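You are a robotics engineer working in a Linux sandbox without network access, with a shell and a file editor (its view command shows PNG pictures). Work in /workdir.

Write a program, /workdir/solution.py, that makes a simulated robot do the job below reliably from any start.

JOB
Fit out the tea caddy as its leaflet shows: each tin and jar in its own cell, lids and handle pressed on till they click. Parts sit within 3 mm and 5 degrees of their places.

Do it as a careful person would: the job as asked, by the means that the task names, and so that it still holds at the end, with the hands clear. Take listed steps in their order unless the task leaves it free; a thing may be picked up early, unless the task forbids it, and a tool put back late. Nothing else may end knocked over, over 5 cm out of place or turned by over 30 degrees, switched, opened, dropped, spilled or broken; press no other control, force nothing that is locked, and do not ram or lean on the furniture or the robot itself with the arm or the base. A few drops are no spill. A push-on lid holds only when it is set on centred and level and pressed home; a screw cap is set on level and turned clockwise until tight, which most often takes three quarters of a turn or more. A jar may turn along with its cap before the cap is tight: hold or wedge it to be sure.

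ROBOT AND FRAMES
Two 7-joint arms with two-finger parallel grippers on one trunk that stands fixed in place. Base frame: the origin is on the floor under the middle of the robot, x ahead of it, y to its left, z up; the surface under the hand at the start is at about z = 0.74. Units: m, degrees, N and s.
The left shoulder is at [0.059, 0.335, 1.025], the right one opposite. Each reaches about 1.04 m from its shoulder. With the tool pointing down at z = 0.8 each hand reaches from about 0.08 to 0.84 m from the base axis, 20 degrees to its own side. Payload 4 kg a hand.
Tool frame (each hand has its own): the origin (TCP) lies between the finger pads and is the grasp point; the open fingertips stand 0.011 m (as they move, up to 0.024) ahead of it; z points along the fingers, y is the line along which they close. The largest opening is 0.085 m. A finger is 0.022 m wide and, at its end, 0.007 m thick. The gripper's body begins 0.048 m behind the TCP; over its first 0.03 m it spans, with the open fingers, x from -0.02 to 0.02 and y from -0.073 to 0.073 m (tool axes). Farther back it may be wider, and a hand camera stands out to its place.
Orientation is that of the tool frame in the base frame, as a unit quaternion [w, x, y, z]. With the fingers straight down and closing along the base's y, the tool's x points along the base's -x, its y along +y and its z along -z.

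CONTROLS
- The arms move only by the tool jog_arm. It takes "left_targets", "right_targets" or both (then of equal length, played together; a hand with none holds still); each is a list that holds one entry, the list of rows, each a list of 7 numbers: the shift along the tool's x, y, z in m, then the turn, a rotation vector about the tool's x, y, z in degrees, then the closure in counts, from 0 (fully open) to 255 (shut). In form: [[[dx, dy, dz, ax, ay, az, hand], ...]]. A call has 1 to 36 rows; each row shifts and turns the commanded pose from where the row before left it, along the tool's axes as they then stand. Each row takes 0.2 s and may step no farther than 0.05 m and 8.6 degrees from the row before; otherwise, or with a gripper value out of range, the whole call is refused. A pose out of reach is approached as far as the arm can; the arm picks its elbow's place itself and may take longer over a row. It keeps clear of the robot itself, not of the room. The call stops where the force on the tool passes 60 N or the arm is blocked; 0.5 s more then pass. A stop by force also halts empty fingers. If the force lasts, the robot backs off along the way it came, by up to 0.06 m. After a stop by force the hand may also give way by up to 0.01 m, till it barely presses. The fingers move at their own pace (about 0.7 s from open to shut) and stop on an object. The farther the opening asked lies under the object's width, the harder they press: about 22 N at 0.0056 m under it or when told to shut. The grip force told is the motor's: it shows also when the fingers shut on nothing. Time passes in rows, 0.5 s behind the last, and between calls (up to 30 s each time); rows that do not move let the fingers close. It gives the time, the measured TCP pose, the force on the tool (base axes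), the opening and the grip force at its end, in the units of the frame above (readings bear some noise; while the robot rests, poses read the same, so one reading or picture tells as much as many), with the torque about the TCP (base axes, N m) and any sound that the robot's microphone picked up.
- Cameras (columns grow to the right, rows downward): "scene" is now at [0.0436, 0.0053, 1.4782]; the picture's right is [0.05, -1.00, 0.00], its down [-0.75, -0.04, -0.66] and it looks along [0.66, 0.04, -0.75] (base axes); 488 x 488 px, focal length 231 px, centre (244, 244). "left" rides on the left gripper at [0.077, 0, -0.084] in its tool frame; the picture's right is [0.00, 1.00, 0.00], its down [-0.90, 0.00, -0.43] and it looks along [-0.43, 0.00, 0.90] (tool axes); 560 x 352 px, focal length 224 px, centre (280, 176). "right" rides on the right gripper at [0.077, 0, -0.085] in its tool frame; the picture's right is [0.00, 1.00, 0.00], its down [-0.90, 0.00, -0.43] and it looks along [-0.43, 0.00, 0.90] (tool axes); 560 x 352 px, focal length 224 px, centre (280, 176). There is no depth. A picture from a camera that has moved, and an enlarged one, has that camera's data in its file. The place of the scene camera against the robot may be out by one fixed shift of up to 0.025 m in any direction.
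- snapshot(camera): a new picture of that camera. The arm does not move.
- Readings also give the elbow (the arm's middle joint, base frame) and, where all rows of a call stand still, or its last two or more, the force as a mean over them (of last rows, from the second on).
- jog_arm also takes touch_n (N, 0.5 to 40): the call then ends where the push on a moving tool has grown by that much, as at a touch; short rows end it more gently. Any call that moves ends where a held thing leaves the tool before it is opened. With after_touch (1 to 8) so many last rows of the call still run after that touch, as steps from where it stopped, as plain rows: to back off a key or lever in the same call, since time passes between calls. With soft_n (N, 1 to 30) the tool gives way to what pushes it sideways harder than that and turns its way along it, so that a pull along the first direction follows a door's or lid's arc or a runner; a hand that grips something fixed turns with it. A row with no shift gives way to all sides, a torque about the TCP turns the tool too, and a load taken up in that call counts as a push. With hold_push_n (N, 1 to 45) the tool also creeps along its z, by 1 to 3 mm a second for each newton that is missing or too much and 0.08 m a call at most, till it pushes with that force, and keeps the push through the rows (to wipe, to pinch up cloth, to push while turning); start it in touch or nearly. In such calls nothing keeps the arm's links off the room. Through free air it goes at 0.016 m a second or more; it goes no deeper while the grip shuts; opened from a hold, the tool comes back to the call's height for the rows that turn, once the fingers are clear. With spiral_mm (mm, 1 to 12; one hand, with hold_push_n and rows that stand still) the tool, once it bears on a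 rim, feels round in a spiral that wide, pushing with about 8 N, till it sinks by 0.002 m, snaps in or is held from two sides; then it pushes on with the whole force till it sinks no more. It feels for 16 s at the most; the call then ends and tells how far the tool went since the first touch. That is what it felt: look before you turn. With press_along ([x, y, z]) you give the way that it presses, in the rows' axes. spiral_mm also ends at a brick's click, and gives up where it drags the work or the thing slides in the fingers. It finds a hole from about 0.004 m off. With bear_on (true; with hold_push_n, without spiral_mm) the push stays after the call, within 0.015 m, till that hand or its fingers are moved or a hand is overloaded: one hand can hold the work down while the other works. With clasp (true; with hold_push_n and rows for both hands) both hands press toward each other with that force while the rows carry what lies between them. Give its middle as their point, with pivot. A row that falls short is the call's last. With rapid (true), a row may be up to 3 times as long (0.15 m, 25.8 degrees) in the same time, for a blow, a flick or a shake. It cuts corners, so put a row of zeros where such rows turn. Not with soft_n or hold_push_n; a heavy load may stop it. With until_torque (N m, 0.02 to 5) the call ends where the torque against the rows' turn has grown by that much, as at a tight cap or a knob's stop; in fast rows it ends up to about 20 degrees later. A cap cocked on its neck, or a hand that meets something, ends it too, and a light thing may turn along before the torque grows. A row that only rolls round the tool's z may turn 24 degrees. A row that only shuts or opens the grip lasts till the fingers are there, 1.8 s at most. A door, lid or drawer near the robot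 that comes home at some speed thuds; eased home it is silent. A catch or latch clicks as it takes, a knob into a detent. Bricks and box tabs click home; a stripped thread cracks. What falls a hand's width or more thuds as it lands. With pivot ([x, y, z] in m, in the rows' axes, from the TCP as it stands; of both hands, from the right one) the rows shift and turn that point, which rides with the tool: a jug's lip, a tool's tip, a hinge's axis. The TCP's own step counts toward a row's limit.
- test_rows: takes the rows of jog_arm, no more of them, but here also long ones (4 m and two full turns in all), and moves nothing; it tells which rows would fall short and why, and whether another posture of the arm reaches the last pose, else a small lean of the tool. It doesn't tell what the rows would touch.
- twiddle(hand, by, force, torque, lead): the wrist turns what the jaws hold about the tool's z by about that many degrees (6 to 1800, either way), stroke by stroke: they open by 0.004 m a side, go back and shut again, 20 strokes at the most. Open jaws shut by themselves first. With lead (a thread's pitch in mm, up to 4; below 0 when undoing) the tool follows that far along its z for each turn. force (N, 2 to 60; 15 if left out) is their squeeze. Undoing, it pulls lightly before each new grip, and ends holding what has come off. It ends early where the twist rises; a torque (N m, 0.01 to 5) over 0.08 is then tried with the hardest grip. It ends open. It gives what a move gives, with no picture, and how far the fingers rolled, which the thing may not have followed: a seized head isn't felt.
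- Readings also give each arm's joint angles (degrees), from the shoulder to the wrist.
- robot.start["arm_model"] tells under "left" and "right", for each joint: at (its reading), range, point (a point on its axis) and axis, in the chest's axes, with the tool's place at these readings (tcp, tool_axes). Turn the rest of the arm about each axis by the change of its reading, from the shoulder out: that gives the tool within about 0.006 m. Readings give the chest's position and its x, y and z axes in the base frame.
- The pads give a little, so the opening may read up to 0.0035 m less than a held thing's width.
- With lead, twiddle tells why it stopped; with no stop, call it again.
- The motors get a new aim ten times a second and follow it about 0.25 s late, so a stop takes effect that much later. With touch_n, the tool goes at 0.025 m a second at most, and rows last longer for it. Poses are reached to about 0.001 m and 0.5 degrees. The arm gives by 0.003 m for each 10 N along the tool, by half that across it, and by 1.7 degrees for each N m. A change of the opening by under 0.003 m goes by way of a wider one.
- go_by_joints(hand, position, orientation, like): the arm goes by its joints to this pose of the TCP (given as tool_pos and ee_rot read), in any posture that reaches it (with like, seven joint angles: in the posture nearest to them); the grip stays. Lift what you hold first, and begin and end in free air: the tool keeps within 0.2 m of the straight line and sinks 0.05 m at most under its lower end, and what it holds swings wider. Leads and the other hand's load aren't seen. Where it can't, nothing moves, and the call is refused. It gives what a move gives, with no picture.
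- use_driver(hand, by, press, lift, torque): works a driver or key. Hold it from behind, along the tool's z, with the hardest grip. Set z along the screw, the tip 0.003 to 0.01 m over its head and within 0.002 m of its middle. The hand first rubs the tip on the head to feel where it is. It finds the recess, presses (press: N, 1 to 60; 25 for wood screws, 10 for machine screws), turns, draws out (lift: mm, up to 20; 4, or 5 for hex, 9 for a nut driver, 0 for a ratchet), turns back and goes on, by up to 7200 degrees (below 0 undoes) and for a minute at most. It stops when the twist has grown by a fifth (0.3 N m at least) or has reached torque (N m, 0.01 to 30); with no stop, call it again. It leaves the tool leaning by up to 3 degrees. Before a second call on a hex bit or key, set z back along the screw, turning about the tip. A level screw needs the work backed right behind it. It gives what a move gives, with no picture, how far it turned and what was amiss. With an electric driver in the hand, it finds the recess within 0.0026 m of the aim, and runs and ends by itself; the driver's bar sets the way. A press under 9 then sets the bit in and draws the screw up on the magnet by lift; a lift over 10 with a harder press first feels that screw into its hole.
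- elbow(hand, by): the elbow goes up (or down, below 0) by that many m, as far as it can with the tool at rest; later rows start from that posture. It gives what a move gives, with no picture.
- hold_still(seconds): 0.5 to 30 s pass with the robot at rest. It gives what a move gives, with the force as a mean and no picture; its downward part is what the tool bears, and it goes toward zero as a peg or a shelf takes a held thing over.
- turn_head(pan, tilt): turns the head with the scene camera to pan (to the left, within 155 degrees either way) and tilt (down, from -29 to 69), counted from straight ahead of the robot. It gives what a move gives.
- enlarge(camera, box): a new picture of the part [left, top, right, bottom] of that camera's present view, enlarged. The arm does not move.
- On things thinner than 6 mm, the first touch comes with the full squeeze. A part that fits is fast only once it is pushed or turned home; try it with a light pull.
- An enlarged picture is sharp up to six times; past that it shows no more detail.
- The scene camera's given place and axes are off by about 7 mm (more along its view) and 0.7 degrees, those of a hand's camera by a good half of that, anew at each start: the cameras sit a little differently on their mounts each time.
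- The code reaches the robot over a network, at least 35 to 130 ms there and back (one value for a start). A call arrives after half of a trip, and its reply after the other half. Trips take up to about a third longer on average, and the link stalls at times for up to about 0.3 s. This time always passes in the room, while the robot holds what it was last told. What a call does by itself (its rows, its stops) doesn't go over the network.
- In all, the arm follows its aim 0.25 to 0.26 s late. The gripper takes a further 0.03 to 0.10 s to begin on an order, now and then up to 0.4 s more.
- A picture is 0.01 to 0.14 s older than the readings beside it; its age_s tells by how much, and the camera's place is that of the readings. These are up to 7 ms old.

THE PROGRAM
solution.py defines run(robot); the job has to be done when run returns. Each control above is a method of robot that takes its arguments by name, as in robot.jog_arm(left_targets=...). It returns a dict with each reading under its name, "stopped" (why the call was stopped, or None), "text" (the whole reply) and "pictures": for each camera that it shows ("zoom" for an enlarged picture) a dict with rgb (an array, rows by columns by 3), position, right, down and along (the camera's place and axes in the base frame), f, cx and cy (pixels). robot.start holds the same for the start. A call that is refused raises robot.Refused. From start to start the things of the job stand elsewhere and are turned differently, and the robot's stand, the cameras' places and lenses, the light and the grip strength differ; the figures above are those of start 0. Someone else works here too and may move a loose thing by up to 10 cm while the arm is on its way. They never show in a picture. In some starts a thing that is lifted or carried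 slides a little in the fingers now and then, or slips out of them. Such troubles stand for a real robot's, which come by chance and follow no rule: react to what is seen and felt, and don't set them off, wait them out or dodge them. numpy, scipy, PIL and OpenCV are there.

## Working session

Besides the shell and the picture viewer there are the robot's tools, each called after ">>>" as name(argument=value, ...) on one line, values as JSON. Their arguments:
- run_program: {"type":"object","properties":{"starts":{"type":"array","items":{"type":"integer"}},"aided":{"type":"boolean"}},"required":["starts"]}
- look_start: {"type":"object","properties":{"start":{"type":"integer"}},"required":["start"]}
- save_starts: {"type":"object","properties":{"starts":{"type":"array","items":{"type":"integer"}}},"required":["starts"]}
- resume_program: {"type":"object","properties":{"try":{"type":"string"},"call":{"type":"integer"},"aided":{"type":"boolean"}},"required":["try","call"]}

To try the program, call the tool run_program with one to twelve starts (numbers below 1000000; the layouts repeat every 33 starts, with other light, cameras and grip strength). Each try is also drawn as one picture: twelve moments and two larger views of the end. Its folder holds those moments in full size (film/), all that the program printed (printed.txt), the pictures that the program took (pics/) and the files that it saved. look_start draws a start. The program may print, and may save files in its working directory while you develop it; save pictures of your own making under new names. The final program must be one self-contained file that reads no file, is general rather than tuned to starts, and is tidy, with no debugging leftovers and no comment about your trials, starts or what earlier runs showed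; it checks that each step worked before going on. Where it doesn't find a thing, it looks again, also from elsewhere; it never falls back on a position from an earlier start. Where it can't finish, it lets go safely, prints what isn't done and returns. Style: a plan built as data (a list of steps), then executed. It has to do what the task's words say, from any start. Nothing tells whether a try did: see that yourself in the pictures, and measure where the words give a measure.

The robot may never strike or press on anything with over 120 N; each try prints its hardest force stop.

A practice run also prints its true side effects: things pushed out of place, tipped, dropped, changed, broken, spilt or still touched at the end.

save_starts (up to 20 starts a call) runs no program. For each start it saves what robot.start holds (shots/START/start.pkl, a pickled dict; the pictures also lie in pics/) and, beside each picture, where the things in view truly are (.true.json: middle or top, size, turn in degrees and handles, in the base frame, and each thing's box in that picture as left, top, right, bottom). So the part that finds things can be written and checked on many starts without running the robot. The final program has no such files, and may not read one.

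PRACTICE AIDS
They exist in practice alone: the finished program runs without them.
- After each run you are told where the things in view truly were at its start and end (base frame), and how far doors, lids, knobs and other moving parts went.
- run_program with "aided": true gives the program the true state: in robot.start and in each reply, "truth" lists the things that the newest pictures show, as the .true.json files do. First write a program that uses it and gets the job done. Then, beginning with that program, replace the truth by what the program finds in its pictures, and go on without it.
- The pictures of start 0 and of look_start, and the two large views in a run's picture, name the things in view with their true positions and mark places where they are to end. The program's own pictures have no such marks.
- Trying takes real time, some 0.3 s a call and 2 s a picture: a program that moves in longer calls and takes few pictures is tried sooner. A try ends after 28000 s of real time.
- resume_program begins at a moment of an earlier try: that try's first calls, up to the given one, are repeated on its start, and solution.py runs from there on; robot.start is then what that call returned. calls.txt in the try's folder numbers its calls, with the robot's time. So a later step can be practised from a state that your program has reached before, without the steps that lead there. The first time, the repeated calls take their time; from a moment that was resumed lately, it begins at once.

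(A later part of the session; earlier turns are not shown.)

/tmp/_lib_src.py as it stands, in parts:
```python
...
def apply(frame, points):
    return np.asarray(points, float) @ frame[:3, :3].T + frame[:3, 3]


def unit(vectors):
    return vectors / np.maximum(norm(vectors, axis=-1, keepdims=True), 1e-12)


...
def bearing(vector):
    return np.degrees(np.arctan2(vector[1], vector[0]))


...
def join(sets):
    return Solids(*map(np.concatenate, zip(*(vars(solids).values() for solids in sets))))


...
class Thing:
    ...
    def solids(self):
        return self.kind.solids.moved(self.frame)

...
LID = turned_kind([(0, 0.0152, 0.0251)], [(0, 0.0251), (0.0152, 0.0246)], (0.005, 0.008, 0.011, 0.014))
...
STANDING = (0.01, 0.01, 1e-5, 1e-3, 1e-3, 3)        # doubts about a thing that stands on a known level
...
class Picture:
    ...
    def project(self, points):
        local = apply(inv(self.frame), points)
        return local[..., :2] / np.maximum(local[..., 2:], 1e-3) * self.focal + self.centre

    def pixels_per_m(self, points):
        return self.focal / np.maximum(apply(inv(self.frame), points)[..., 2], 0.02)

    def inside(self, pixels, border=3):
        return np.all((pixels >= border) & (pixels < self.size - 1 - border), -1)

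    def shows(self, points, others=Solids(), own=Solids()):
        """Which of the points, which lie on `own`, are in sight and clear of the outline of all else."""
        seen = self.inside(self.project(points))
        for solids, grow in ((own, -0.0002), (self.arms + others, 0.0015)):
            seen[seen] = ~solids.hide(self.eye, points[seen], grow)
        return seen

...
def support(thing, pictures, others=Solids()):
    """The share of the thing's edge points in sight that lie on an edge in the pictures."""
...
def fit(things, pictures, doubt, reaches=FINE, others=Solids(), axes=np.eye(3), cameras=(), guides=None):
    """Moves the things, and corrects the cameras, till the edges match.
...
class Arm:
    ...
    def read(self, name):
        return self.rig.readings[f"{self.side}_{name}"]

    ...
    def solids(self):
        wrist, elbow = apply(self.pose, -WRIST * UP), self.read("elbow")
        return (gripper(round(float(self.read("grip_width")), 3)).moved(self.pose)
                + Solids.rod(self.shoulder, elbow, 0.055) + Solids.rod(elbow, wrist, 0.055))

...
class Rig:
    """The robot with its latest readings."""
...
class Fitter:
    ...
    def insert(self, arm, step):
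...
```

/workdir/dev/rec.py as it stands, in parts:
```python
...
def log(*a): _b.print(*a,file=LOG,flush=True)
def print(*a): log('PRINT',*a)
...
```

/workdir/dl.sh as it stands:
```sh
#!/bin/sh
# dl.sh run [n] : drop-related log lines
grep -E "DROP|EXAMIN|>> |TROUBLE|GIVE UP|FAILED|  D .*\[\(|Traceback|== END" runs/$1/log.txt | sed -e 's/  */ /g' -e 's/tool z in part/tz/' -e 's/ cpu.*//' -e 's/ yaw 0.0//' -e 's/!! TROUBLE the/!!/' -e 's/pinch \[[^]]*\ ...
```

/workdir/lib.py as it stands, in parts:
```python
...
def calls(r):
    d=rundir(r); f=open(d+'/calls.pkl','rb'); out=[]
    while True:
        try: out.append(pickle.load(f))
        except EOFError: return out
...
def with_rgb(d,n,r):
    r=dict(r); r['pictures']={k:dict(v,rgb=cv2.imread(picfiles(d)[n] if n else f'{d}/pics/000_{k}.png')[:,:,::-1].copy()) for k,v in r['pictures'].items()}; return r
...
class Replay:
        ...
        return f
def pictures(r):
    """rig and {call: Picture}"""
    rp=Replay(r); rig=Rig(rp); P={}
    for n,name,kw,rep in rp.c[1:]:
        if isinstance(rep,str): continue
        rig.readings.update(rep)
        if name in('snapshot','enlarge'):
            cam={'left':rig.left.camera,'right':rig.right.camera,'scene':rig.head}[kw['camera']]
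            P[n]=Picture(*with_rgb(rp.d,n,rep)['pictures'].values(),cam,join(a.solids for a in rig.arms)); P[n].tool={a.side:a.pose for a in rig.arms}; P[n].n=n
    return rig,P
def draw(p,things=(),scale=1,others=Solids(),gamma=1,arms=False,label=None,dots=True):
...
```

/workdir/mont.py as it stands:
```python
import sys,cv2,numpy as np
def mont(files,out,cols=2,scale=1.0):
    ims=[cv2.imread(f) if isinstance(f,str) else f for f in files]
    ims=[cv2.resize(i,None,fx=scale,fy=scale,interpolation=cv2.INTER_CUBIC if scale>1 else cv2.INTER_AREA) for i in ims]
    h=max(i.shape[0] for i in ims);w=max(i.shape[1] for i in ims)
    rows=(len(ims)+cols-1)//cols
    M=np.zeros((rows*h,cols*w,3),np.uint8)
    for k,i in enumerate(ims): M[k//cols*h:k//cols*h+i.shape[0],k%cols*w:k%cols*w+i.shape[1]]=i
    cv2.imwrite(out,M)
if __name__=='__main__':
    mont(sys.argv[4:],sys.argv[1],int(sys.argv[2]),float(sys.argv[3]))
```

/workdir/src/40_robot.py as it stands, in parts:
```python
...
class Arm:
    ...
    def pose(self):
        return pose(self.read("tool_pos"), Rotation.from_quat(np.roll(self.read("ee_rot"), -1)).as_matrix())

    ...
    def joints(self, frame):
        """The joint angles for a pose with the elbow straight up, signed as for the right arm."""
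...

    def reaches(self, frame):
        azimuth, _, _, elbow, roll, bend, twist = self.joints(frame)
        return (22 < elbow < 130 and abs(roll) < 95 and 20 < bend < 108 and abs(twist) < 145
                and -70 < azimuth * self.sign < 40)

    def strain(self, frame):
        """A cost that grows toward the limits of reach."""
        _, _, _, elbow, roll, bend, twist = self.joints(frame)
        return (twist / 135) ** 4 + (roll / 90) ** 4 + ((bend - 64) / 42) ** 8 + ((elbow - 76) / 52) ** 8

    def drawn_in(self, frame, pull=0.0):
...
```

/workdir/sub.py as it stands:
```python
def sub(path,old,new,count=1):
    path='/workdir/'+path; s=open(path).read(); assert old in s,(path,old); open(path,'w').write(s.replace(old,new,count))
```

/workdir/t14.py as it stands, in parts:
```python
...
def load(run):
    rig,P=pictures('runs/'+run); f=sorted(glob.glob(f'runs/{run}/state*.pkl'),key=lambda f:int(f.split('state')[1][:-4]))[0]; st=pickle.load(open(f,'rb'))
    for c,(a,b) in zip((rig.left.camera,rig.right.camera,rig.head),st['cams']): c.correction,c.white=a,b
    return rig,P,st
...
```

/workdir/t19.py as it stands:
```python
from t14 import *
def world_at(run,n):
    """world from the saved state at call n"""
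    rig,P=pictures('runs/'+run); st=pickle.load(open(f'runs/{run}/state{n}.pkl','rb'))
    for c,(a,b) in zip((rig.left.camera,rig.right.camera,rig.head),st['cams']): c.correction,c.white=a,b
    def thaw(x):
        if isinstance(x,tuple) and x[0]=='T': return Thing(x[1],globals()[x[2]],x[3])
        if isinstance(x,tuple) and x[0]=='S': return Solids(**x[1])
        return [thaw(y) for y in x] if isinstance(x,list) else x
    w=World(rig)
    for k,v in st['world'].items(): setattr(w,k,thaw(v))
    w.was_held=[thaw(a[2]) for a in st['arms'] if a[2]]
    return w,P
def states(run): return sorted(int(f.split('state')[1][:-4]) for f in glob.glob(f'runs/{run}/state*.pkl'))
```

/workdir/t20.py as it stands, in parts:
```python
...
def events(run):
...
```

```bash
cd /workdir; cat > cl.sh <<'E'
#!/bin/sh
# cl.sh run fromcall tocall [width]
awk -v a=$2 -v b=$3 '$1 ~ /^[0-9]+$/ {n=$1} n>=a && n<=b' runs/$1/log.txt | grep -v -E "^[0-9]+ (enlarge|snapshot)" | sed -e 's/: the force on the tool changed by as mu.*/TOUCH/' -e "s/{'touch_n': \([0-9]*\)}/t\1/" -e "s/{'hold_push_n': \([0-9]*\)}/push\1/" -e 's/d)TOUCH/TOUCH/' -e 's/, / /g' -e 's/  */ /g' -e 's/ yaw 0.0//' -e 's/tool z in part/tz/' | cut -c1-${4:-140}
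E
chmod +x cl.sh; grep -n -E "== STEP 1[24]|RECOVER" runs/019_start49/log.txt | head; grep -B22 -m1 "sugar: no free way" runs/019_start49/log.txt | grep -v enlarge | sed -e 's/  */ /g' | cut -c1-150
```

```text
674:== STEP 12 coffee call 517 t 636.1 cpu 63
699:== RECOVER call 535
714:== STEP 12 coffee call 545 t 664.5 cpu 66
796:== STEP 14 sugar call 601 t 732.8 cpu 69
821:== RECOVER call 621
833:== STEP 14 sugar call 630 t 764.7 cpu 72
842:== RECOVER call 635
854:== STEP 14 sugar call 644 t 778.7 cpu 74
863:== RECOVER call 649
875:== STEP 14 sugar call 658 t 791.2 cpu 76
603 737.7 jog l 14 [0.3616, 0.4809, 1.0712] F [0.4, 0.9, -0.5] w 0.0487 
604 739.5 jog r 1 [0.3618, -0.4803, 1.0724] F [-1.1, -0.5, 0.1] w 0.0566 
606 743.6 jog r 13 [0.6648, -0.0285, 0.9307] F [-0.3, 0.0, 0.4] w 0.0566 
 M sugar True [0.34, 0.72] d [-1.2 -2.3 -0. ] [-0. 0. 0.] err [-0.4 -1.4 -0.3] yaw 0.0 lean 0.0/0
608 745.6 jog r 2 [0.6832, -0.0205, 0.8606] F [0.2, 1.6, -0.4] w 0.0566 
 M sugar True [0.74, 0.74] d [ 0.1 0.4 -0. ] [ 0. -0. -0.] err [-0.4 -1. -0.3] yaw 0.0 lean 0.0/0
610 746.6 jog r 1 [0.6819, -0.0207, 0.8497] F [0.0, 0.8, 0.4] w 0.0566 
611 748.8 jog r 8 {'touch_n': 4} [0.682, -0.0224, 0.8198] F [0.6, 0.7, -0.2] w 0.0566 
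612 749.6 jog r 1 [0.6826, -0.023, 0.8201] F [-0.4, 0.0, 0.1] w 0.0566 
613 751.2 jog r 1 [0.6824, -0.0225, 0.8203] F [-0.1, 0.0, -0.8] w 0.0421 
614 752.7 jog r 4 [0.6817, -0.0222, 0.8491] F [0.9, -0.2, -1.4] w 0.0421 
615 754.0 jog r 4 [0.6819, -0.0226, 0.8815] F [-0.4, -0.4, -1.1] w 0.0421 
616 755.1 jog r 2 [0.6664, -0.0308, 0.9434] F [0.1, -0.1, -1.6] w 0.0421 
618 757.8 jog r 10 [0.5313, 0.1531, 0.9398] F [0.7, -0.4, -1.6] w 0.0421 
619 758.6 jog r 1 [0.5384, 0.1624, 0.94] F [-0.8, 0.1, -1.1] w 0.0421 
 M caddy True [0.93, 0.92] d [-1. -1. -0.] [-0. 0. -0.1] err [ 0.1 -0.8 -0.1] yaw -0.3 lean 0.0/0
 M held sugar True [0.64, 0.38] d [ 0.5 -0.5 -1.2] [-0.9 -0.9 -0. ] err [ 0.2 -0.3 -0.7] yaw 0.0 lean 1.2/1
!! TROUBLE no free way for the right hand
PRINT sugar: no free way for the right hand
```

```bash
cd /workdir; ./dl.sh 019_start50 50; ./dl.sh 019_start56 20
```

```text
!! LD slipped out of the hand
 D detect [('LD', [700.0, 408.0, 766.0], 0, 'err [ 1. -1.7 -0.1] lean 0.0/0')] lost []
 >> pick left cost 16.6  tz [0.83, -0.0, -0.56] at [698.4 393. 789.8]
 >> put_down left cost 3.4  tz [0.83, 0.0, -0.56] at [627.5 391.3 807.5]
 >> pick left cost 1.8  tz [0.0, -0.0, -1.0] at [630.4 378. 808. ]
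 >> pick right cost 1.3  tz [0.21, -0.0, -0.98] at [ 717.7 -257.5 819.3]
 >> pick right cost 1.3  tz [0.21, -0.0, -0.98] at [ 564.8 -253.2 819.3]
!! green tea slipped out of the hand
 D detect [('green tea', [571.0, -252.0, 786.0], 0, 'err [ 0.7 -0.1 -0.5] lean 0.0/0')] lost []
 >> pick right cost 1.3  tz [0.21, -0.0, -0.98] at [ 569.1 -254.9 819.3]
 >> pick right cost 2.0  tz [0.41, -0.0, -0.91] at [ 838.1 -183.4 815.1]
 >> pick left cost 1.0  tz [0.0, -0.0, -1.0] at [707.3 174.8 812.5]
!! lemon tea slipped out of the hand
 EXAMINE lemon tea [575.5 -99.1 771.8] 90 err [-6.5 -1.1 2.8] lean 90.0/90
 EXAMINED [ 570.6 -100.9 769.3] 90 err [-11.4 -2.9 0.3] lean 90.0/90
 D detect_fallen [('lemon tea', [571.0, -101.0, 769.0], 90, 'err [-11.4 -2.9 0.3] lean 90.0/90')] lost []
 >> pick right cost 11.7  tz [-1.0, -0.0, -0.0] at [589.7 -97. 782.8]
 >> hand_over right cost 0.3  tz [-1.0, 0.0, 0.0] at [ 600. 0. 1000.]
!! lemon tea slipped out of the hand
 EXAMINE lemon tea [577.3 -99.9 769.3] 90 err [-3.7 -0.9 -0.7] lean 90.0/90
 EXAMINED [ 568.9 -102. 769.6] 89 err [-12.1 -3. -0.4] lean 88.8/90
 D detect_fallen [('lemon tea', [569.0, -102.0, 770.0], 89, 'err [-12.1 -3. -0.4] lean 88.8/90')] lost []
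 >> pick right cost 11.6  tz [-1.0, -0.0, -0.0] at [588.3 -98.1 782.7]
 >> hand_over right cost 0.3  tz [-1.0, 0.0, -0.0] at [ 600. 0. 1000.]
!! lemon tea can't be set down in this hold
      5 !! lemon tea does not go home
 >> put_down left cost 0.2  tz [0.5, -0.01, -0.87] at [684.9 27.8 810.8]
== END 767 1007.7
!! SD slipped out of the hand
 D detect [('SD', [605.0, 350.0, 766.0], 0, 'err [-0.2 -0. -0.1] yaw -0.1 lean 0.0/0')] lost []
 >> pick left cost 3.1  tz [0.0, -0.0, -1.0] at [604.8 350. 791.5]
 >> pick left cost 3.1  tz [0.0, -0.0, -1.0] at [606.7 409.6 791.5]
 >> pick left cost 3.1  tz [0.0, -0.0, -1.0] at [608.8 469.6 791.5]
 >> pick left cost 16.6  tz [0.83, -0.0, -0.56] at [701.2 394.2 789.8]
 >> put_down left cost 3.4  tz [0.83, -0.0, -0.56] at [627.2 393.7 807.4]
 >> pick left cost 1.8  tz [0.0, -0.0, -1.0] at [629.5 379.6 808. ]
 >> pick right cost 2.3  tz [0.41, -0.0, -0.91] at [ 597.5 -432.5 815.1]
 >> pick left cost 1.1  tz [0.0, -0.0, -1.0] at [452.2 4.9 812.5]
 >> pick right cost 1.2  tz [0.0, -0.0, -1.0] at [ 716.6 -286.4 817.5]
 >> pick right cost 2.0  tz [0.41, -0.0, -0.91] at [ 830.1 -328.3 815.1]
 >> pick left cost 2.5  tz [0.0, -0.0, -1.0] at [ 590.2 -101.8 769.1]
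 >> pick right cost 2.8  tz [0.21, -0.0, -0.98] at [ 617.3 -188.9 770.9]
 >> pick right cost 2.6  tz [0.0, -0.0, -1.0] at [ 557.4 -255.3 769.1]
 >> pick right cost 3.4  tz [0.41, -0.0, -0.91] at [ 828.7 -215.4 766.8]
 >> pick right cost 1.3  tz [0.21, -0.0, -0.98] at [ 699. -190.5 826.7]
 >> pick right cost 2.1  tz [0.0, -0.0, -1.0] at [ 498. -388.7 819.9]
      2 !! cocoa can't be set down in this hold
 >> pick left cost 1.7  tz [0.0, -0.0, -1.0] at [ 414.8 -109.1 819.9]
```

```bash
cd /workdir; grep -n -E "== (STEP 7|RECOVER)|>> |TROUBLE" runs/019_start50/log.txt | tail -24 | cut -c1-80; n=$(grep "== STEP 7" runs/019_start50/log.txt | sed -n 2p | sed -e 's/.*call //' -e 's/ .*//'); ./cl.sh 019_start50 $n $((n+50))
```

```text
538:   >> pick right cost 11.7 pinch [ 0.  0. 22.] tool z in part [-1.0, -0.0, -
553:   >> hand_over right cost 0.3 pinch [ 0.  0. 22.] tool z in part [-1.0, 0.0
558:!! TROUBLE the lemon tea slipped out of the hand
560:== RECOVER call 417
593:== STEP 7 lemon tea call 438 t 591.8 cpu 113
594:   >> pick right cost 11.6 pinch [ 0.  0. 22.] tool z in part [-1.0, -0.0, -
610:   >> hand_over right cost 0.3 pinch [ 0.  0. 22.] tool z in part [-1.0, 0.0
671:!! TROUBLE the lemon tea can't be set down in this hold
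673:== RECOVER call 499
694:== STEP 7 lemon tea call 511 t 688.6 cpu 121
753:!! TROUBLE the lemon tea does not go home
755:== RECOVER call 553
776:== STEP 7 lemon tea call 565 t 755.3 cpu 127
830:!! TROUBLE the lemon tea does not go home
832:== RECOVER call 603
852:== STEP 7 lemon tea call 613 t 816.6 cpu 132
906:!! TROUBLE the lemon tea does not go home
908:== RECOVER call 651
929:== STEP 7 lemon tea call 662 t 878.4 cpu 138
988:!! TROUBLE the lemon tea does not go home
990:== RECOVER call 703
1010:== STEP 7 lemon tea call 713 t 939.1 cpu 143
1064:!! TROUBLE the lemon tea does not go home
1066:   >> put_down left cost 0.2 pinch [ 0.  0. 57.] tool z in part [0.5, -0.01
 EXAMINED [ 570.6 -100.9 769.3] 90 err [-11.4 -2.9 0.3] lean 90.0/90 cpu 92
 D detect_fallen [('lemon tea' [571.0 -101.0 769.0] 90 'err [-11.4 -2.9 0.3] lean 90.0/90')] lost [] cpu 14
== STEP 7 lemon tea call 402 t 534.3 cpu 92
 >> pick right cost 11.7 pinch [ 0. 0. 22.] tz [-1.0 -0.0 -0.0] at [589.7 -97. 782.8] cpu 94
403 545.9 jog r 1 [0.5653 -0.0357 0.9225] F [0.1 1.0 0.0] w 0.066 
405 549.2 jog r 13 [0.5893 -0.0961 0.8937] F [-0.9 0.4 0.0] w 0.066 
 M sugar True [0.49 0.59] d [-1.2 -1.3 0. ] [0. 0. 0.] err [-1.6 -1.3 -0.2] lean 0.0/0
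 M lemon tea True [0.91 0.95] d [-0.3 -0.6 0. ] [-0. 0. -0.2] err [-11.7 -3.5 0.3] lean 90.0/90
 M cocoa True [0.86 0.86] d [-2.6 -1.2 0. ] [-0. -0. 0.] err [-2.6 -1.4 -0.3] lean 0.0/0
 M honey True [0.85 0.85] d [-2.9 -1. 0. ] [0. 0. 0.] err [-3. -0.4 -0.3] lean 0.0/0
407 550.6 jog r 2 [0.5897 -0.096 0.8239] F [-0.1 -0.2 0.7] w 0.066 
 M lemon tea True [0.94 0.94] d [0.7 0.7 0. ] [-0. 0. -0.2] err [-10.9 -2.8 0.3] lean 90.0/90
409 551.6 jog r 1 [0.5899 -0.0955 0.8137] F [0.2 -0.9 0.0] w 0.066 
410 553.9 jog r 8 t4 [0.5902 -0.0985 0.781] F [0.1 0.9 0.9] w 0.066 
411 554.6 jog r 1 [0.5901 -0.0985 0.7814] F [-0.2 -0.5 0.9] w 0.066 
412 556.4 jog r 1 [0.5902 -0.0982 0.7816] F [0.0 0.2 0.7] w 0.048 
 >> hand_over right cost 0.3 pinch [ 0. 0. 22.] tz [-1.0 0.0 0.0] at [ 600. 0. 1000.] cpu 94
413 557.9 jog r 4 [0.5901 -0.0985 0.8122] F [-0.4 0.1 -0.8] w 0.048 
414 559.4 jog r 4 [0.59 -0.0986 0.8417] F [-0.7 0.5 -1.2] w 0.048 
415 560.2 jog r 1 [0.5895 -0.0981 0.8853] F [-0.7 -0.1 0.0] w 0.0483 
417 561.4 jog r 19 [0.5911 -0.0913 0.8909] F [0.2 -0.6 0.4] w 0.0 ): the held thing left the tool; the comma 
!! TROUBLE the lemon tea slipped out of the hand
PRINT lemon tea: the lemon tea slipped out of the hand
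== RECOVER call 417
418 562.4 jog r 1 [0.5911 -0.0917 0.8906] F [-0.3 0.1 -0.1] w 0.008 
419 563.3 jog r 1 [0.5907 -0.0941 0.9196] F [0.2 -0.3 -0.3] w 0.008 
421 567.0 jog r 11 [0.3604 -0.476 1.0702] F [-0.2 0.0 0.0] w 0.008 
 M caddy True [0.94 0.94] d [ 0. 0. -0.] [0. 0. 0.] err [-0. -0.2 -0.1] yaw -0.1 lean 0.0/0
 M honey True [0.85 0.89] d [2.9 1. 0. ] [-0. -0. -0.] err [-0.1 0.6 -0.3] lean 0.0/0
 M cocoa True [0.9 0.89] d [ 2.5 1.2 -0. ] [ 0. -0. -0.] err [-0.1 -0.2 -0.3] lean 0.0/0
 M lid True [0.94 0.94] d [0.1 0. 0. ] [-0. -0. 0.] err [ 0.3 0. -0.4] lean 0.0/0
 M coffee True [0.83 0.84] d [ 0.3 -0. -0. ] [-0. -0. -0.] err [ 0. 0.5 -0.3] lean 0.0/0
 M sugar True [0.66 0.53] d [1.2 1.3 0. ] [-0. 0. -0.] err [-0.4 0.1 -0.2] lean 0.0/0
 M lid True [0.94 0.94] d [0.1 0. 0. ] [-0. -0. 0.] err [-0.4 -0.4 -0.4] lean 0.0/0
 M handle True [0.89 0.89] d [-0. 0. -0.] [-0. 0. 0.] 
 M lid True [0.94 0.94] d [0. 0. 0.] [-0. -0. -0.] err [-0.2 -0.7 -0.4] lean 0.0/0
 M lid True [0.94 0.94] d [ 0. -0. 0.] [-0. -0. 0.] err [228.1 175.9 -0.4] lean 0.0/0
 D detect [] lost ['lemon tea'] cpu 3
 D detect [] lost ['lemon tea'] cpu 2
 EXAMINE lemon tea [577.3 -99.9 769.3] 90 err [-3.7 -0.9 -0.7] lean 90.0/90
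429 582.2 jog r 10 [0.6183 -0.1522 0.9181] F [-0.1 0.3 -0.2] w 0.008 
430 583.8 jog r 1 [0.6177 -0.1528 0.9207] F [-0.5 0.5 -0.5] w 0.008 
433 587.4 jog r 14 [0.6066 -0.0868 0.9282] F [0.4 0.0 -0.6] w 0.008 
436 591.0 jog r 14 [0.5678 -0.034 0.9197] F [-0.2 -1.1 0.7] w 0.008 
437 591.8 jog r 1 [0.5678 -0.035 0.9208] F [-0.4 -0.3 0.2] w 0.008 
 EXAMINED [ 568.9 -102. 769.6] 89 err [-12.1 -3. -0.4] lean 88.8/90 cpu 113
 D detect_fallen [('lemon tea' [569.0 -102.0 770.0] 89 'err [-12.1 -3. -0.4] lean 88.8/90')] lost [] cpu 12
== STEP 7 lemon tea call 438 t 591.8 cpu 113
 >> pick right cost 11.6 pinch [ 0. 0. 22.] tz [-1.0 -0.0 -0.0] at [588.3 -98.1 782.7] cpu 115
439 601.7 jog r 1 [0.5673 -0.0351 0.9209] F [-1.4 0.0 0.6] w 0.0664 
441 605.0 jog r 13 [0.591 -0.099 0.8941] F [0.6 -0.1 -0.5] w 0.0664 
442 605.9 jog r 1 [0.5909 -0.0979 0.8924] F [-0.3 0.1 0.4] w 0.0664 
 M sugar True [0.57 0.47] d [-0.2 -1.4 -0. ] [-0. 0. -0.] err [-0.6 -1.3 -0.2] lean 0.0/0
 M lemon tea True [0.95 0.91] d [-0.5 -0.2 0. ] [-0. 0. -0.2] err [-12.5 -3.2 -0.4] lean 88.8/90
 M cocoa True [0.93 0.93] d [-2.1 -0.9 0. ] [-0. -0. 0.] err [-2.2 -1.1 -0.3] lean 0.0/0
 M honey True [0.85 0.87] d [-2.5 -0.6 0. ] [-0. -0. 0.] err [-2.5 -0.1 -0.3] lean 0.0/0
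444 607.3 jog r 2 [0.5863 -0.0982 0.8236] F [0.4 0.1 1.0] w 0.0664 
 M lemon tea True [0.91 0.91] d [0.3 0.8 0. ] [-0. -0. -0.1] err [-12.2 -2.4 -0.4] lean 88.8/90
446 608.3 jog r 1 [0.5885 -0.0981 0.8123] F [-0.2 0.0 0.2] w 0.0664 
447 610.5 jog r 8 t4 [0.5882 -0.0989 0.7823] F [-0.7 -0.9 -0.3] w 0.0664 
448 611.3 jog r 1 [0.5883 -0.0988 0.7826] F [-0.6 -0.3 0.1] w 0.0664 
449 613.0 jog r 1 [0.5882 -0.0987 0.7829] F [-0.8 0.8 3.4] w 0.0484 
 >> hand_over right cost 0.3 pinch [ 0. 0. 22.] tz [-1.0 0.0 -0.0] at [ 600. 0. 1000.] cpu 115
450 614.6 jog r 4 [0.5881 -0.0984 0.8127] F [-0.1 -0.9 -2.1] w 0.0484 
451 616.0 jog r 4 [0.5868 -0.0977 0.842] F [0.5 0.0 -1.6] w 0.0484 
452 617.0 jog r 1 [0.5874 -0.0994 0.8842] F [0.0 0.6 -1.0] w 0.0484 
```

```bash
cd /workdir; cat > /tmp/a.py <<'E'
import sys; sys.path.insert(0,'/workdir')
from t20 import *
run='019_start50'; E=events(run); print([(e['state'],e['pics']) for e in E])
w,P=world_at(run,438); t=next(t for t in w.loose if t.name=='lemon tea')
ims=[draw(P[n],[t]) for n in E[1]['pics']]+[draw(P[445],[t])]
cv2.imwrite('v/a.png',np.vstack([np.hstack(ims[:2]),np.hstack(ims[2:])]))
E
python /tmp/a.py
```

```text
[(383, [395, 398, 402]), (417, [431, 434, 438])]
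```

View /workdir/v/a.png

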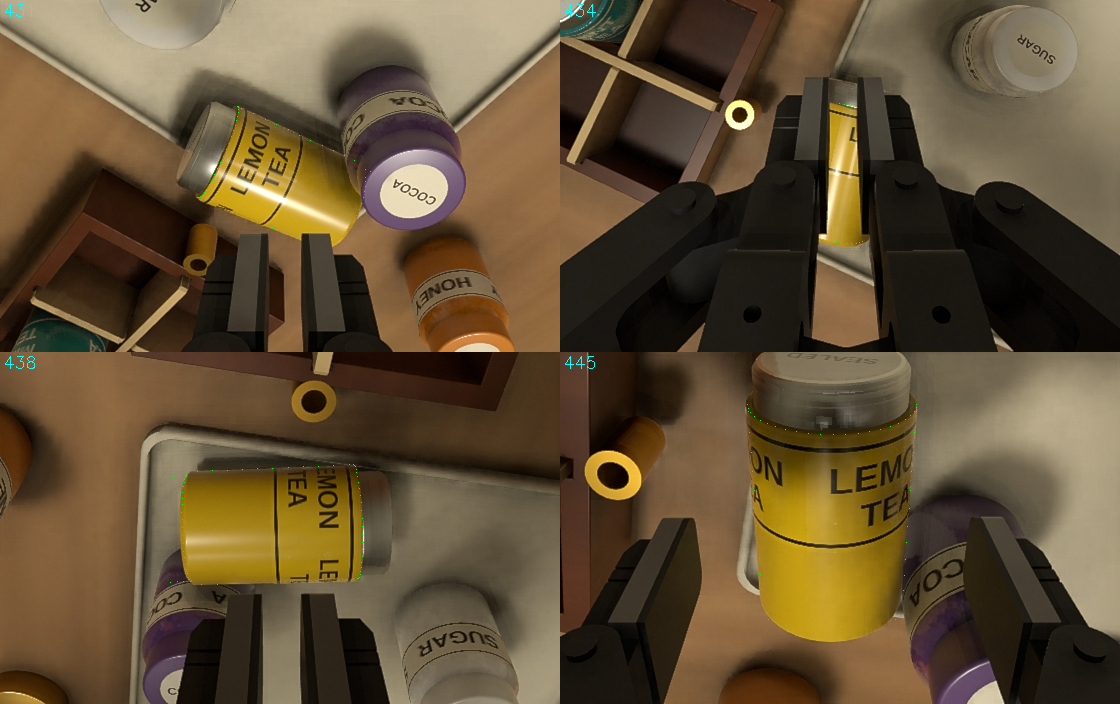

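```bash
cd /workdir; grep -B7 "TROUBLE the cocoa can't" runs/019_start56/log.txt | grep -v enlarge | sed -e 's/  */ /g' | cut -c1-150; grep -B7 "TROUBLE the lemon tea can't" runs/019_start50/log.txt | grep -v enlarge | sed -e 's/  */ /g' | cut -c1-150;  head -30 runs/019_start45/log.txt | cut -c1-140; cat t10.py
```

```text
566 695.5 jog r 1 [0.498, -0.3861, 0.9219] F [-0.7, -0.5, -1.1] w 0.0419 
568 699.5 jog r 16 [0.5661, 0.1157, 0.9388] F [0.2, 0.1, -0.7] w 0.0419 
569 700.4 jog r 1 [0.5817, 0.1302, 0.9389] F [-0.8, 0.9, -1.0] w 0.0419 
 M caddy True [0.96, 0.96] d [0.2 0.7 0. ] [-0. 0. -0.1] err [-1.1 -0. -0.1] yaw -0.0 lean 0.0/0
 M held cocoa True [0.9, 0.92] d [-1.9 0.9 0.1] [ 0.4 0. -0. ] err [-1.3 0.4 0.1] yaw 0.0 lean 0.7/1
!! TROUBLE the cocoa can't be set down in this hold
--
== STEP 13 cocoa call 581 t 709.8 cpu 69
583 715.7 jog r 15 [0.5683, 0.1142, 0.939] F [0.6, -0.6, -1.8] w 0.0418 
584 716.8 jog r 1 [0.5825, 0.1293, 0.9381] F [0.1, 0.3, -1.6] w 0.0418 
 M caddy True [0.98, 0.98] d [-2. 0.5 0. ] [ 0. 0. -0.1] err [-1.7 -0.1 -0.1] yaw -0.0 lean 0.0/0
 M held cocoa True [0.86, 0.52] d [-2.4 0.2 -0.9] [1.1 0.5 0. ] err [-0.9 -0.2 0.4] yaw 0.0 lean 1.2/2
!! TROUBLE the cocoa can't be set down in this hold
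 M caddy True [0.95, 0.95] d [-0.3 0. 0. ] [-0. -0. 0.1] err [-0.3 -0.3 -0.1] yaw 0.2 lean 0.0/0
497 676.3 jog r 10 [0.6124, -0.1598, 0.9985] F [-0.2, -0.1, 0.0] w 0.0664 
498 677.8 jog r 1 [0.6133, -0.1575, 0.9973] F [0.2, 0.2, -0.2] w 0.0664 
 M caddy True [0.96, 0.96] d [-2.1 -1.1 -0. ] [ 0. 0. -0.1] err [-2.4 -1.5 -0.1] yaw 0.1 lean 0.0/0
 M held lemon tea True [0.48, 0.62] d [-0.5 0.8 6.2] [1.5 1.4 0. ] err [ 1.3 -2.3 13.7] yaw 0.0 lean 2.0/180
!! TROUBLE the lemon tea can't be set down in this hold
2 6.9 jog l 31  [0.3597, 0.481, 1.071] F [0.1, -0.6, -0.6] w 0.0854  
4 13.7 jog r 31  [0.3597, -0.4808, 1.0687] F [0.4, -0.2, -0.3] w 0.0851  
5 enlarge {'camera': 'scene'} 
6 enlarge {'camera': 'scene'} 
7 enlarge {'camera': 'scene'} 
8 enlarge {'camera': 'scene'} 
9 enlarge {'camera': 'scene'} 
10 enlarge {'camera': 'scene'} 
!! TROUBLE the handle is not in sight
PRINT short divider: the handle is not in sight
11 turn_head {} 
12 snapshot {'camera': 'scene'} 
13 enlarge {'camera': 'scene'} 
14 enlarge {'camera': 'scene'} 
15 enlarge {'camera': 'scene'} 
16 enlarge {'camera': 'scene'} 
17 enlarge {'camera': 'scene'} 
18 enlarge {'camera': 'scene'} 
20 36.7 jog r 14  [0.5234, 0.0729, 0.9438] F [-0.1, 0.2, 0.3] w 0.0851  
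21 enlarge {'camera': 'right'} 
23 39.7 jog r 11  [0.4723, 0.0283, 1.0142] F [0.2, 0.0, 0.6] w 0.0851  
24 enlarge {'camera': 'right'} 
26 44.0 jog r 14  [0.3563, 0.16, 0.893] F [-0.9, 0.0, 0.1] w 0.0851  
27 enlarge {'camera': 'right'} 
29 46.9 jog r 11  [0.3533, 0.2063, 0.9588] F [-0.4, 0.3, -0.3] w 0.0851  
30 47.7 jog r 1  [0.3539, 0.2065, 0.9597] F [0.2, -0.3, 0.8] w 0.0851  
31 enlarge {'camera': 'right'} 
33 54.5 jog r 30  [0.3623, -0.481, 1.0685] F [-0.2, 0.1, 0.3] w 0.0851  
35 61.7 jog l 27  [0.4075, 0.0174, 0.9439] F [-0.6, -0.7, -0.8] w 0.0854  
36 enlarge {'camera': 'left'} 
from lib import *
import time
rig,_=pictures('runs/013_start7')
def kind_of(k): return JAR if 'jar' in k else LID if 'lid' in k else TIN
def true_world(s):
    T=truth(s); w=World(rig); v=T['long divider']['centre']; c=T['tea caddy']
    w.caddy=Thing('caddy',CADDY,upright([*c['centre'][:2],.74],c['yaw']))
    h=Thing('handle',HANDLE,upright([v[0]+.041,v[1],.745],90)); w.trays=[Thing('t',TRAY,upright([v[0]-.061,v[1]+d,.74])) for d in (0,-.63)]
    leaf=Thing('l',LEAFLET,upright([v[0]+.214,v[1]-.316,.74])); far,left=v[0]+.274,v[1]+.246
    fence = Solids.box((far, -1, TABLE), (far + 0.1, 1, 1.6)) + Solids.box((0, left, TABLE), (far, left + 0.1, 1.6))
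    w.leaflet=leaf; w.fence=fence.only([0,1]); w.rack=Thing('rack',RACK,h.frame); w.loose=[Thing(n,k,h.frame@p) for n,k,p in RACK_PLACES]
    for k,x in T.items():
        if 'jar' in k or 'tin' in k: w.loose.append(Thing('lid' if 'lid' in k else k[:-4],kind_of(k),upright([*x['centre'][:2],x['foot_top_z'][0]])))
    return w
X=[-.0885,-.0295,.0295,.0885]
PL=[('short divider',upright((x,0,.01),90)) for x in (-.059,0,.059)]+[('long divider',upright((0,0,.01)))]+[(n,upright((x,.0295,.01))) for n,x in zip(('black tea','green tea','mint tea','lemon tea'),X)]+[('lid',upright((x,.0295,.082))) for x in X]+[(n,upright((x,-.0295,.01))) for n,x in zip(('coffee','cocoa','sugar','honey'),X)]+[('handle',upright((0,0,.023)))]
def desc(g):
    t=inv(g.hold.frame); return f"{g.arm.side[0].upper()}{np.degrees(np.arctan2(t[0,2],-t[2,2])):.0f}"+(f"r{np.degrees(np.arcsin(t[1,2])):.0f}" if abs(t[1,2])>.05 else '')+(f"x{g.hold.pinch[0]*1000:.0f}" if g.hold.pinch[0] else '')+(f'/{g.cost:.0f}' if g.cost>6 else '')
def plan(w,n,goal):
    h=Handler(w); pl=h.planner
    try: t,g=h.choose(n,goal)
    except Trouble as e: return None,f'[{n} FAIL]'
    out=desc(g)
    if not pl.placing(g.arm,t,goal,g.hold):
        r=pl.relaying(g.arm,t,goal,g.hold)
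        if r: out=f"[{n[:3]} {out} relay {(r.tool@r.hold.frame)[:2,3].round(2)}]"
        else: r=pl.passing(g.arm,t,goal,g.hold); out=f"[{n[:3]} {out} pass {desc(r.taker)}]"
    return t,out
if __name__=='__main__':
  for s in map(int,sys.argv[1:]):
    w=true_world(s); out=[]; t0=time.time()
    for n,p in PL[:int(os.environ.get('N',99))]:
        goal=w.caddy.frame@p; c=[t for t in w.loose if t.name==n]
        if not c: w.seated.append(Thing(n,LID,goal)); continue
        t,o=plan(w,n,goal); out.append(o); t=t or c[0]
        w.loose.remove(t); t.frame=goal; w.seated.append(t)
    print(s,' '.join(out),round(time.time()-t0),flush=True)
```

```bash
cd /workdir; cat > /tmp/a.py <<'E'
import sys; sys.path.insert(0,'/workdir')
from t20 import *
run='019_start53'; w,P=world_at(run,states(run)[0])
log=open(f'runs/{run}/log.txt').read().split('\n')
rows=[]
for t in w.loose:
    if t.flat or t.kind is LID: continue
    best=None
    for n,p in P.items():
        if p.camera is w.rig.head: continue
        eye=apply(inv(t.frame),p.eye)
        if not p.inside(p.project(t.solids.wire)).all() or support(t,[p])<.6: continue
        score=p.pixels_per_m(t.middle)*norm(unit(eye)[:2])*p.shows(t.solids.wire).mean()**3
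        if not best or score>best[0]: best=(score,p)
    if not best: continue
    p=best[1]; fit([t],[p],STANDING); eye=apply(inv(t.frame),p.eye)
    zs=np.arange(.085,0,-.0002); an=np.radians(bearing(eye)+np.arange(-60,60,1.))
    X=np.stack(np.broadcast_arrays(.0243*np.cos(an)[None],.0243*np.sin(an)[None],zs[:,None]),-1)
    u=p.project(apply(t.frame,X)).astype(np.float32); im=cv2.remap(p.rgb,u[...,0],u[...,1],cv2.INTER_CUBIC)
    prof=np.median(im,1); d=norm(prof[4:]-prof[:-4],axis=1); pk=[(round(zs[k+2]*1000,1),int(d[k])) for k in range(1,len(d)-1) if d[k]>d[k-1] and d[k]>=d[k+1] and d[k]>14]
    print(t.name,p.n,round(best[0]),pk); rows.append(np.uint8(im[:,:,::-1].clip(0,255)))
cv2.imwrite('v/a.png',np.hstack(rows))
E
python /tmp/a.py; python - <<'E'
import sys; sys.path.insert(0,'/workdir')
from lib import *
for d in sorted(glob.glob('/workdir/runs/01[5-9]_*')):
    if not os.path.exists(d+'/calls.pkl'): continue
    seen={}
    for n,name,kw,r in calls(d):
        if isinstance(r,dict):
            for x in r.get('truth') or []:
                if isinstance(x,dict) and 'tilt' in x and x['tilt']>150 and x['centre'][2]<.8: seen.setdefault((x['name'],tuple(np.round(x['centre'],2))),[]).append(n)
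    if seen: print(d[-12:],{k:(v[0],len(v)) for k,v in seen.items()})
E
```

```text
cocoa 517 842 [(np.float64(45.6), 14), (np.float64(45.2), 14), (np.float64(44.0), 14), (np.float64(25.0), 14)]
honey 342 558 [(np.float64(77.0), 20), (np.float64(46.6), 18), (np.float64(42.6), 21), (np.float64(42.2), 20), (np.float64(35.0), 14), (np.float64(30.6), 15)]
lemon tea 279 77 [(np.float64(75.6), 16), (np.float64(75.2), 15), (np.float64(71.6), 22), (np.float64(67.4), 32), (np.float64(65.4), 28), (np.float64(61.6), 23), (np.float64(54.4), 18), (np.float64(53.8), 20), (np.float64(53.4), 21), (np.float64(50.2), 18), (np.float64(38.2), 21), (np.float64(35.6), 17), (np.float64(35.2), 17)]
mint tea 279 110 []
green tea 249 1236 [(np.float64(79.0), 15), (np.float64(77.6), 47), (np.float64(74.2), 25), (np.float64(72.4), 28), (np.float64(70.8), 30), (np.float64(66.2), 78), (np.float64(65.0), 63), (np.float64(60.4), 30), (np.float64(60.0), 34), (np.float64(59.2), 31), (np.float64(57.4), 17), (np.float64(56.8), 16), (np.float64(56.0), 26), (np.float64(54.4), 24), (np.float64(52.8), 46), (np.float64(48.8), 17), (np.float64(36.6), 55), (np.float64(34.8), 43), (np.float64(34.4), 44)]
/018_start14 {('tin lid', (np.float64(0.59), np.float64(-0.03), np.float64(0.75))): (511, 23), ('tin lid', (np.float64(0.59), np.float64(-0.03), np.float64(0.78))): (534, 1), ('tin lid', (np.float64(0.45), np.float64(-0.02), np.float64(0.77))): (741, 10), ('tin lid', (np.float64(0.45), np.float64(-0.02), np.float64(0.76))): (747, 3), ('tin lid', (np.float64(0.45), np.float64(-0.02), np.float64(0.75))): (748, 321), ('tin lid', (np.float64(0.45), np.float64(-0.02), np.float64(0.78))): (773, 2), ('tin lid', (np.float64(0.45), np.float64(-0.03), np.float64(0.75))): (777, 23), ('tin lid', (np.float64(0.45), np.float64(-0.03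), np.float64(0.78))): (800, 1), ('tin lid', (np.float64(0.46), np.float64(-0.02), np.float64(0.75))): (1034, 24), ('tin lid', (np.float64(0.46), np.float64(-0.02), np.float64(0.78))): (1058, 1)}
/018_start15 {('tin lid', (np.float64(0.69), np.float64(-0.05), np.float64(0.75))): (578, 552)}
/019_start50 {('lemon tea tin', (np.float64(0.61), np.float64(0.01), np.float64(0.79))): (483, 38), ('lemon tea tin', (np.float64(0.61), np.float64(0.0), np.float64(0.79))): (526, 6), ('lemon tea tin', (np.float64(0.69), np.float64(0.02), np.float64(0.8))): (756, 4), ('lemon tea tin', (np.float64(0.69), np.float64(0.02), np.float64(0.78))): (760, 8)}
```

View /workdir/v/a.png

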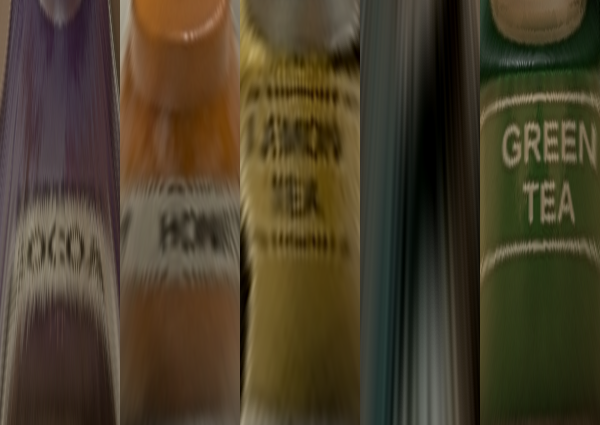

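```bash
cd /workdir; cat > /tmp/a.py <<'E'
import sys; sys.path.insert(0,'/workdir')
from t20 import *
ims=[]
for run,c,lo,hi in (('018_start14',(.59,-.03),505,534),('018_start14',(.45,-.025),748,800),('018_start15',(.69,-.05),578,700)):
    w,P=world_at(run,states(run)[0]); k=0
    for n,p in P.items():
        m=np.array([*c,.75])
        if lo<=n<=hi and p.shows(m[None]).all() and k<5 and p.inside(p.project(m),20):
            s=p.pixels_per_m(m); u=p.project(m); h=int(s*.045)
            im=cv2.getRectSubPix(np.uint8(p.rgb[:,:,::-1]),(2*h,2*h),tuple(map(float,u))); im=cv2.resize(im,(240,240),interpolation=cv2.INTER_CUBIC); cv2.putText(im,f'{n} {p.camera.name} {s:.0f}',(3,16),0,.5,(255,255,0)); ims.append(im); k+=1
while len(ims)%5: ims.append(ims[0]*0)
cv2.imwrite('v/a.png',np.vstack([np.hstack(ims[k:k+5]) for k in range(0,len(ims),5)]))
E
python /tmp/a.py
```

```text
bash:  7453 Killed                     python /tmp/a.py
```

View /workdir/v/a.png

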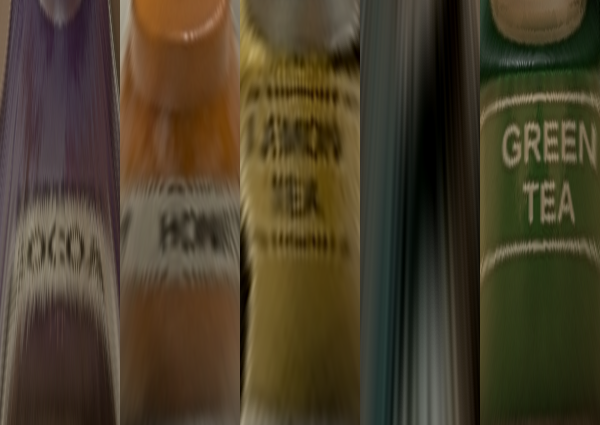

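```bash
cd /workdir; python - <<'E'
from sub import sub
sub('lib.py','''    rp=Replay(r); rig=Rig(rp); P={}
''','''    rp=Replay(r); rig=Rig(rp); P=Lazy()
''')
sub('lib.py','''            P[n]=Picture(*with_rgb(rp.d,n,rep)['pictures'].values(),cam,join(a.solids for a in rig.arms)); P[n].tool={a.side:a.pose for a in rig.arms}; P[n].n=n
''','''            P.src[n]=(rp.d,rep,cam,join(a.solids for a in rig.arms),{a.side:a.pose for a in rig.arms})
''')
sub('lib.py','def pictures(r):','''class Lazy:
    def __init__(s): s.src={}; s.cache={}
    def __getitem__(s,n):
        if n not in s.cache:
            if len(s.cache)>24: s.cache.pop(next(iter(s.cache)))
            d,rep,cam,arms,tool=s.src[n]; p=s.cache[n]=Picture(*with_rgb(d,n,rep)['pictures'].values(),cam,arms); p.tool=tool; p.n=n
        return s.cache[n]
    def __iter__(s): return iter(s.src)
    def __contains__(s,n): return n in s.src
    def items(s,lo=0,hi=1e9): return ((n,s[n]) for n in s.src if lo<=n<=hi)
def pictures(r):''')
E
sed -i 's/P.items():/P.items(lo,hi):/' /tmp/a.py; python /tmp/a.py
```

```text
(no output)
```

View /workdir/v/a.png

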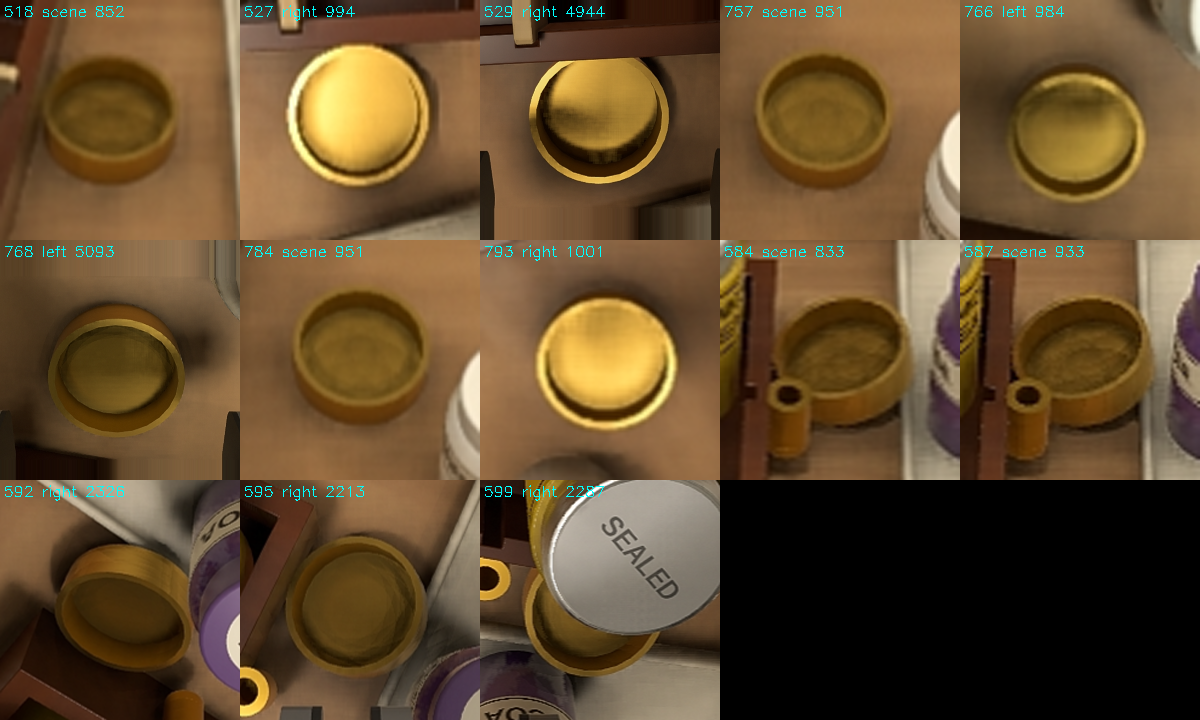

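```bash
cd /workdir; mkdir -p old; cp -r src old/src_019; python - <<'E'
from sub import sub
# reach with slack
sub('src/40_robot.py','''    def reaches(self, frame):
        azimuth, _, _, elbow, roll, bend, twist = self.joints(frame)
        return (22 < elbow < 130 and abs(roll) < 95 and 20 < bend < 108 and abs(twist) < 145
                and -70 < azimuth * self.sign < 40)

    def strain(self, frame):
        """A cost that grows toward the limits of reach."""
        _, _, _, elbow, roll, bend, twist = self.joints(frame)
        return (twist / 135) ** 4 + (roll / 90) ** 4 + ((bend - 64) / 42) ** 8 + ((elbow - 76) / 52) ** 8
''','''    def reaches(self, frame, slack=0):
        """Whether the pose is well in reach. Some degrees of slack leave room to correct a planned pose."""
        azimuth, _, _, elbow, roll, bend, twist = self.joints(frame)
        return min(54 - abs(elbow - 76), 95 - abs(roll), 44 - abs(bend - 64), 145 - abs(twist),
                   55 - abs(azimuth * self.sign + 15)) > -slack
    def strain(self, frame):
        """A cost that grows toward the limits of reach."""
        _, _, _, elbow, roll, bend, twist = self.joints(frame)
        return (twist / 135) ** 4 + (roll / 90) ** 4 + ((bend - 64) / 42) ** 8 + ((elbow - 76) / 52) ** 8
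'''.replace('> -slack\n','> -slack\n\n'))
E
python - <<'E'
import sys; sys.path.insert(0,'/workdir')
from lib import *
import pickle
st=pickle.load(open('/workdir/shots/0/start.pkl','rb')) if os.path.exists('/workdir/shots/0/start.pkl') else None
for j in st['arm_model']['right']['range']: print(j,end=' ')
print(); print(st['arm_model']['right']['at'])
E
```

```text
[-175.0, 175.0] [-126.0, 126.0] [-175.0, 175.0] [2.0, 145.0] [-175.0, 175.0] [-117.0, 117.0] [-175.0, 175.0] 
[-23.56, 34.09, -61.28, 88.36, 30.51, 75.72, 138.8]
```

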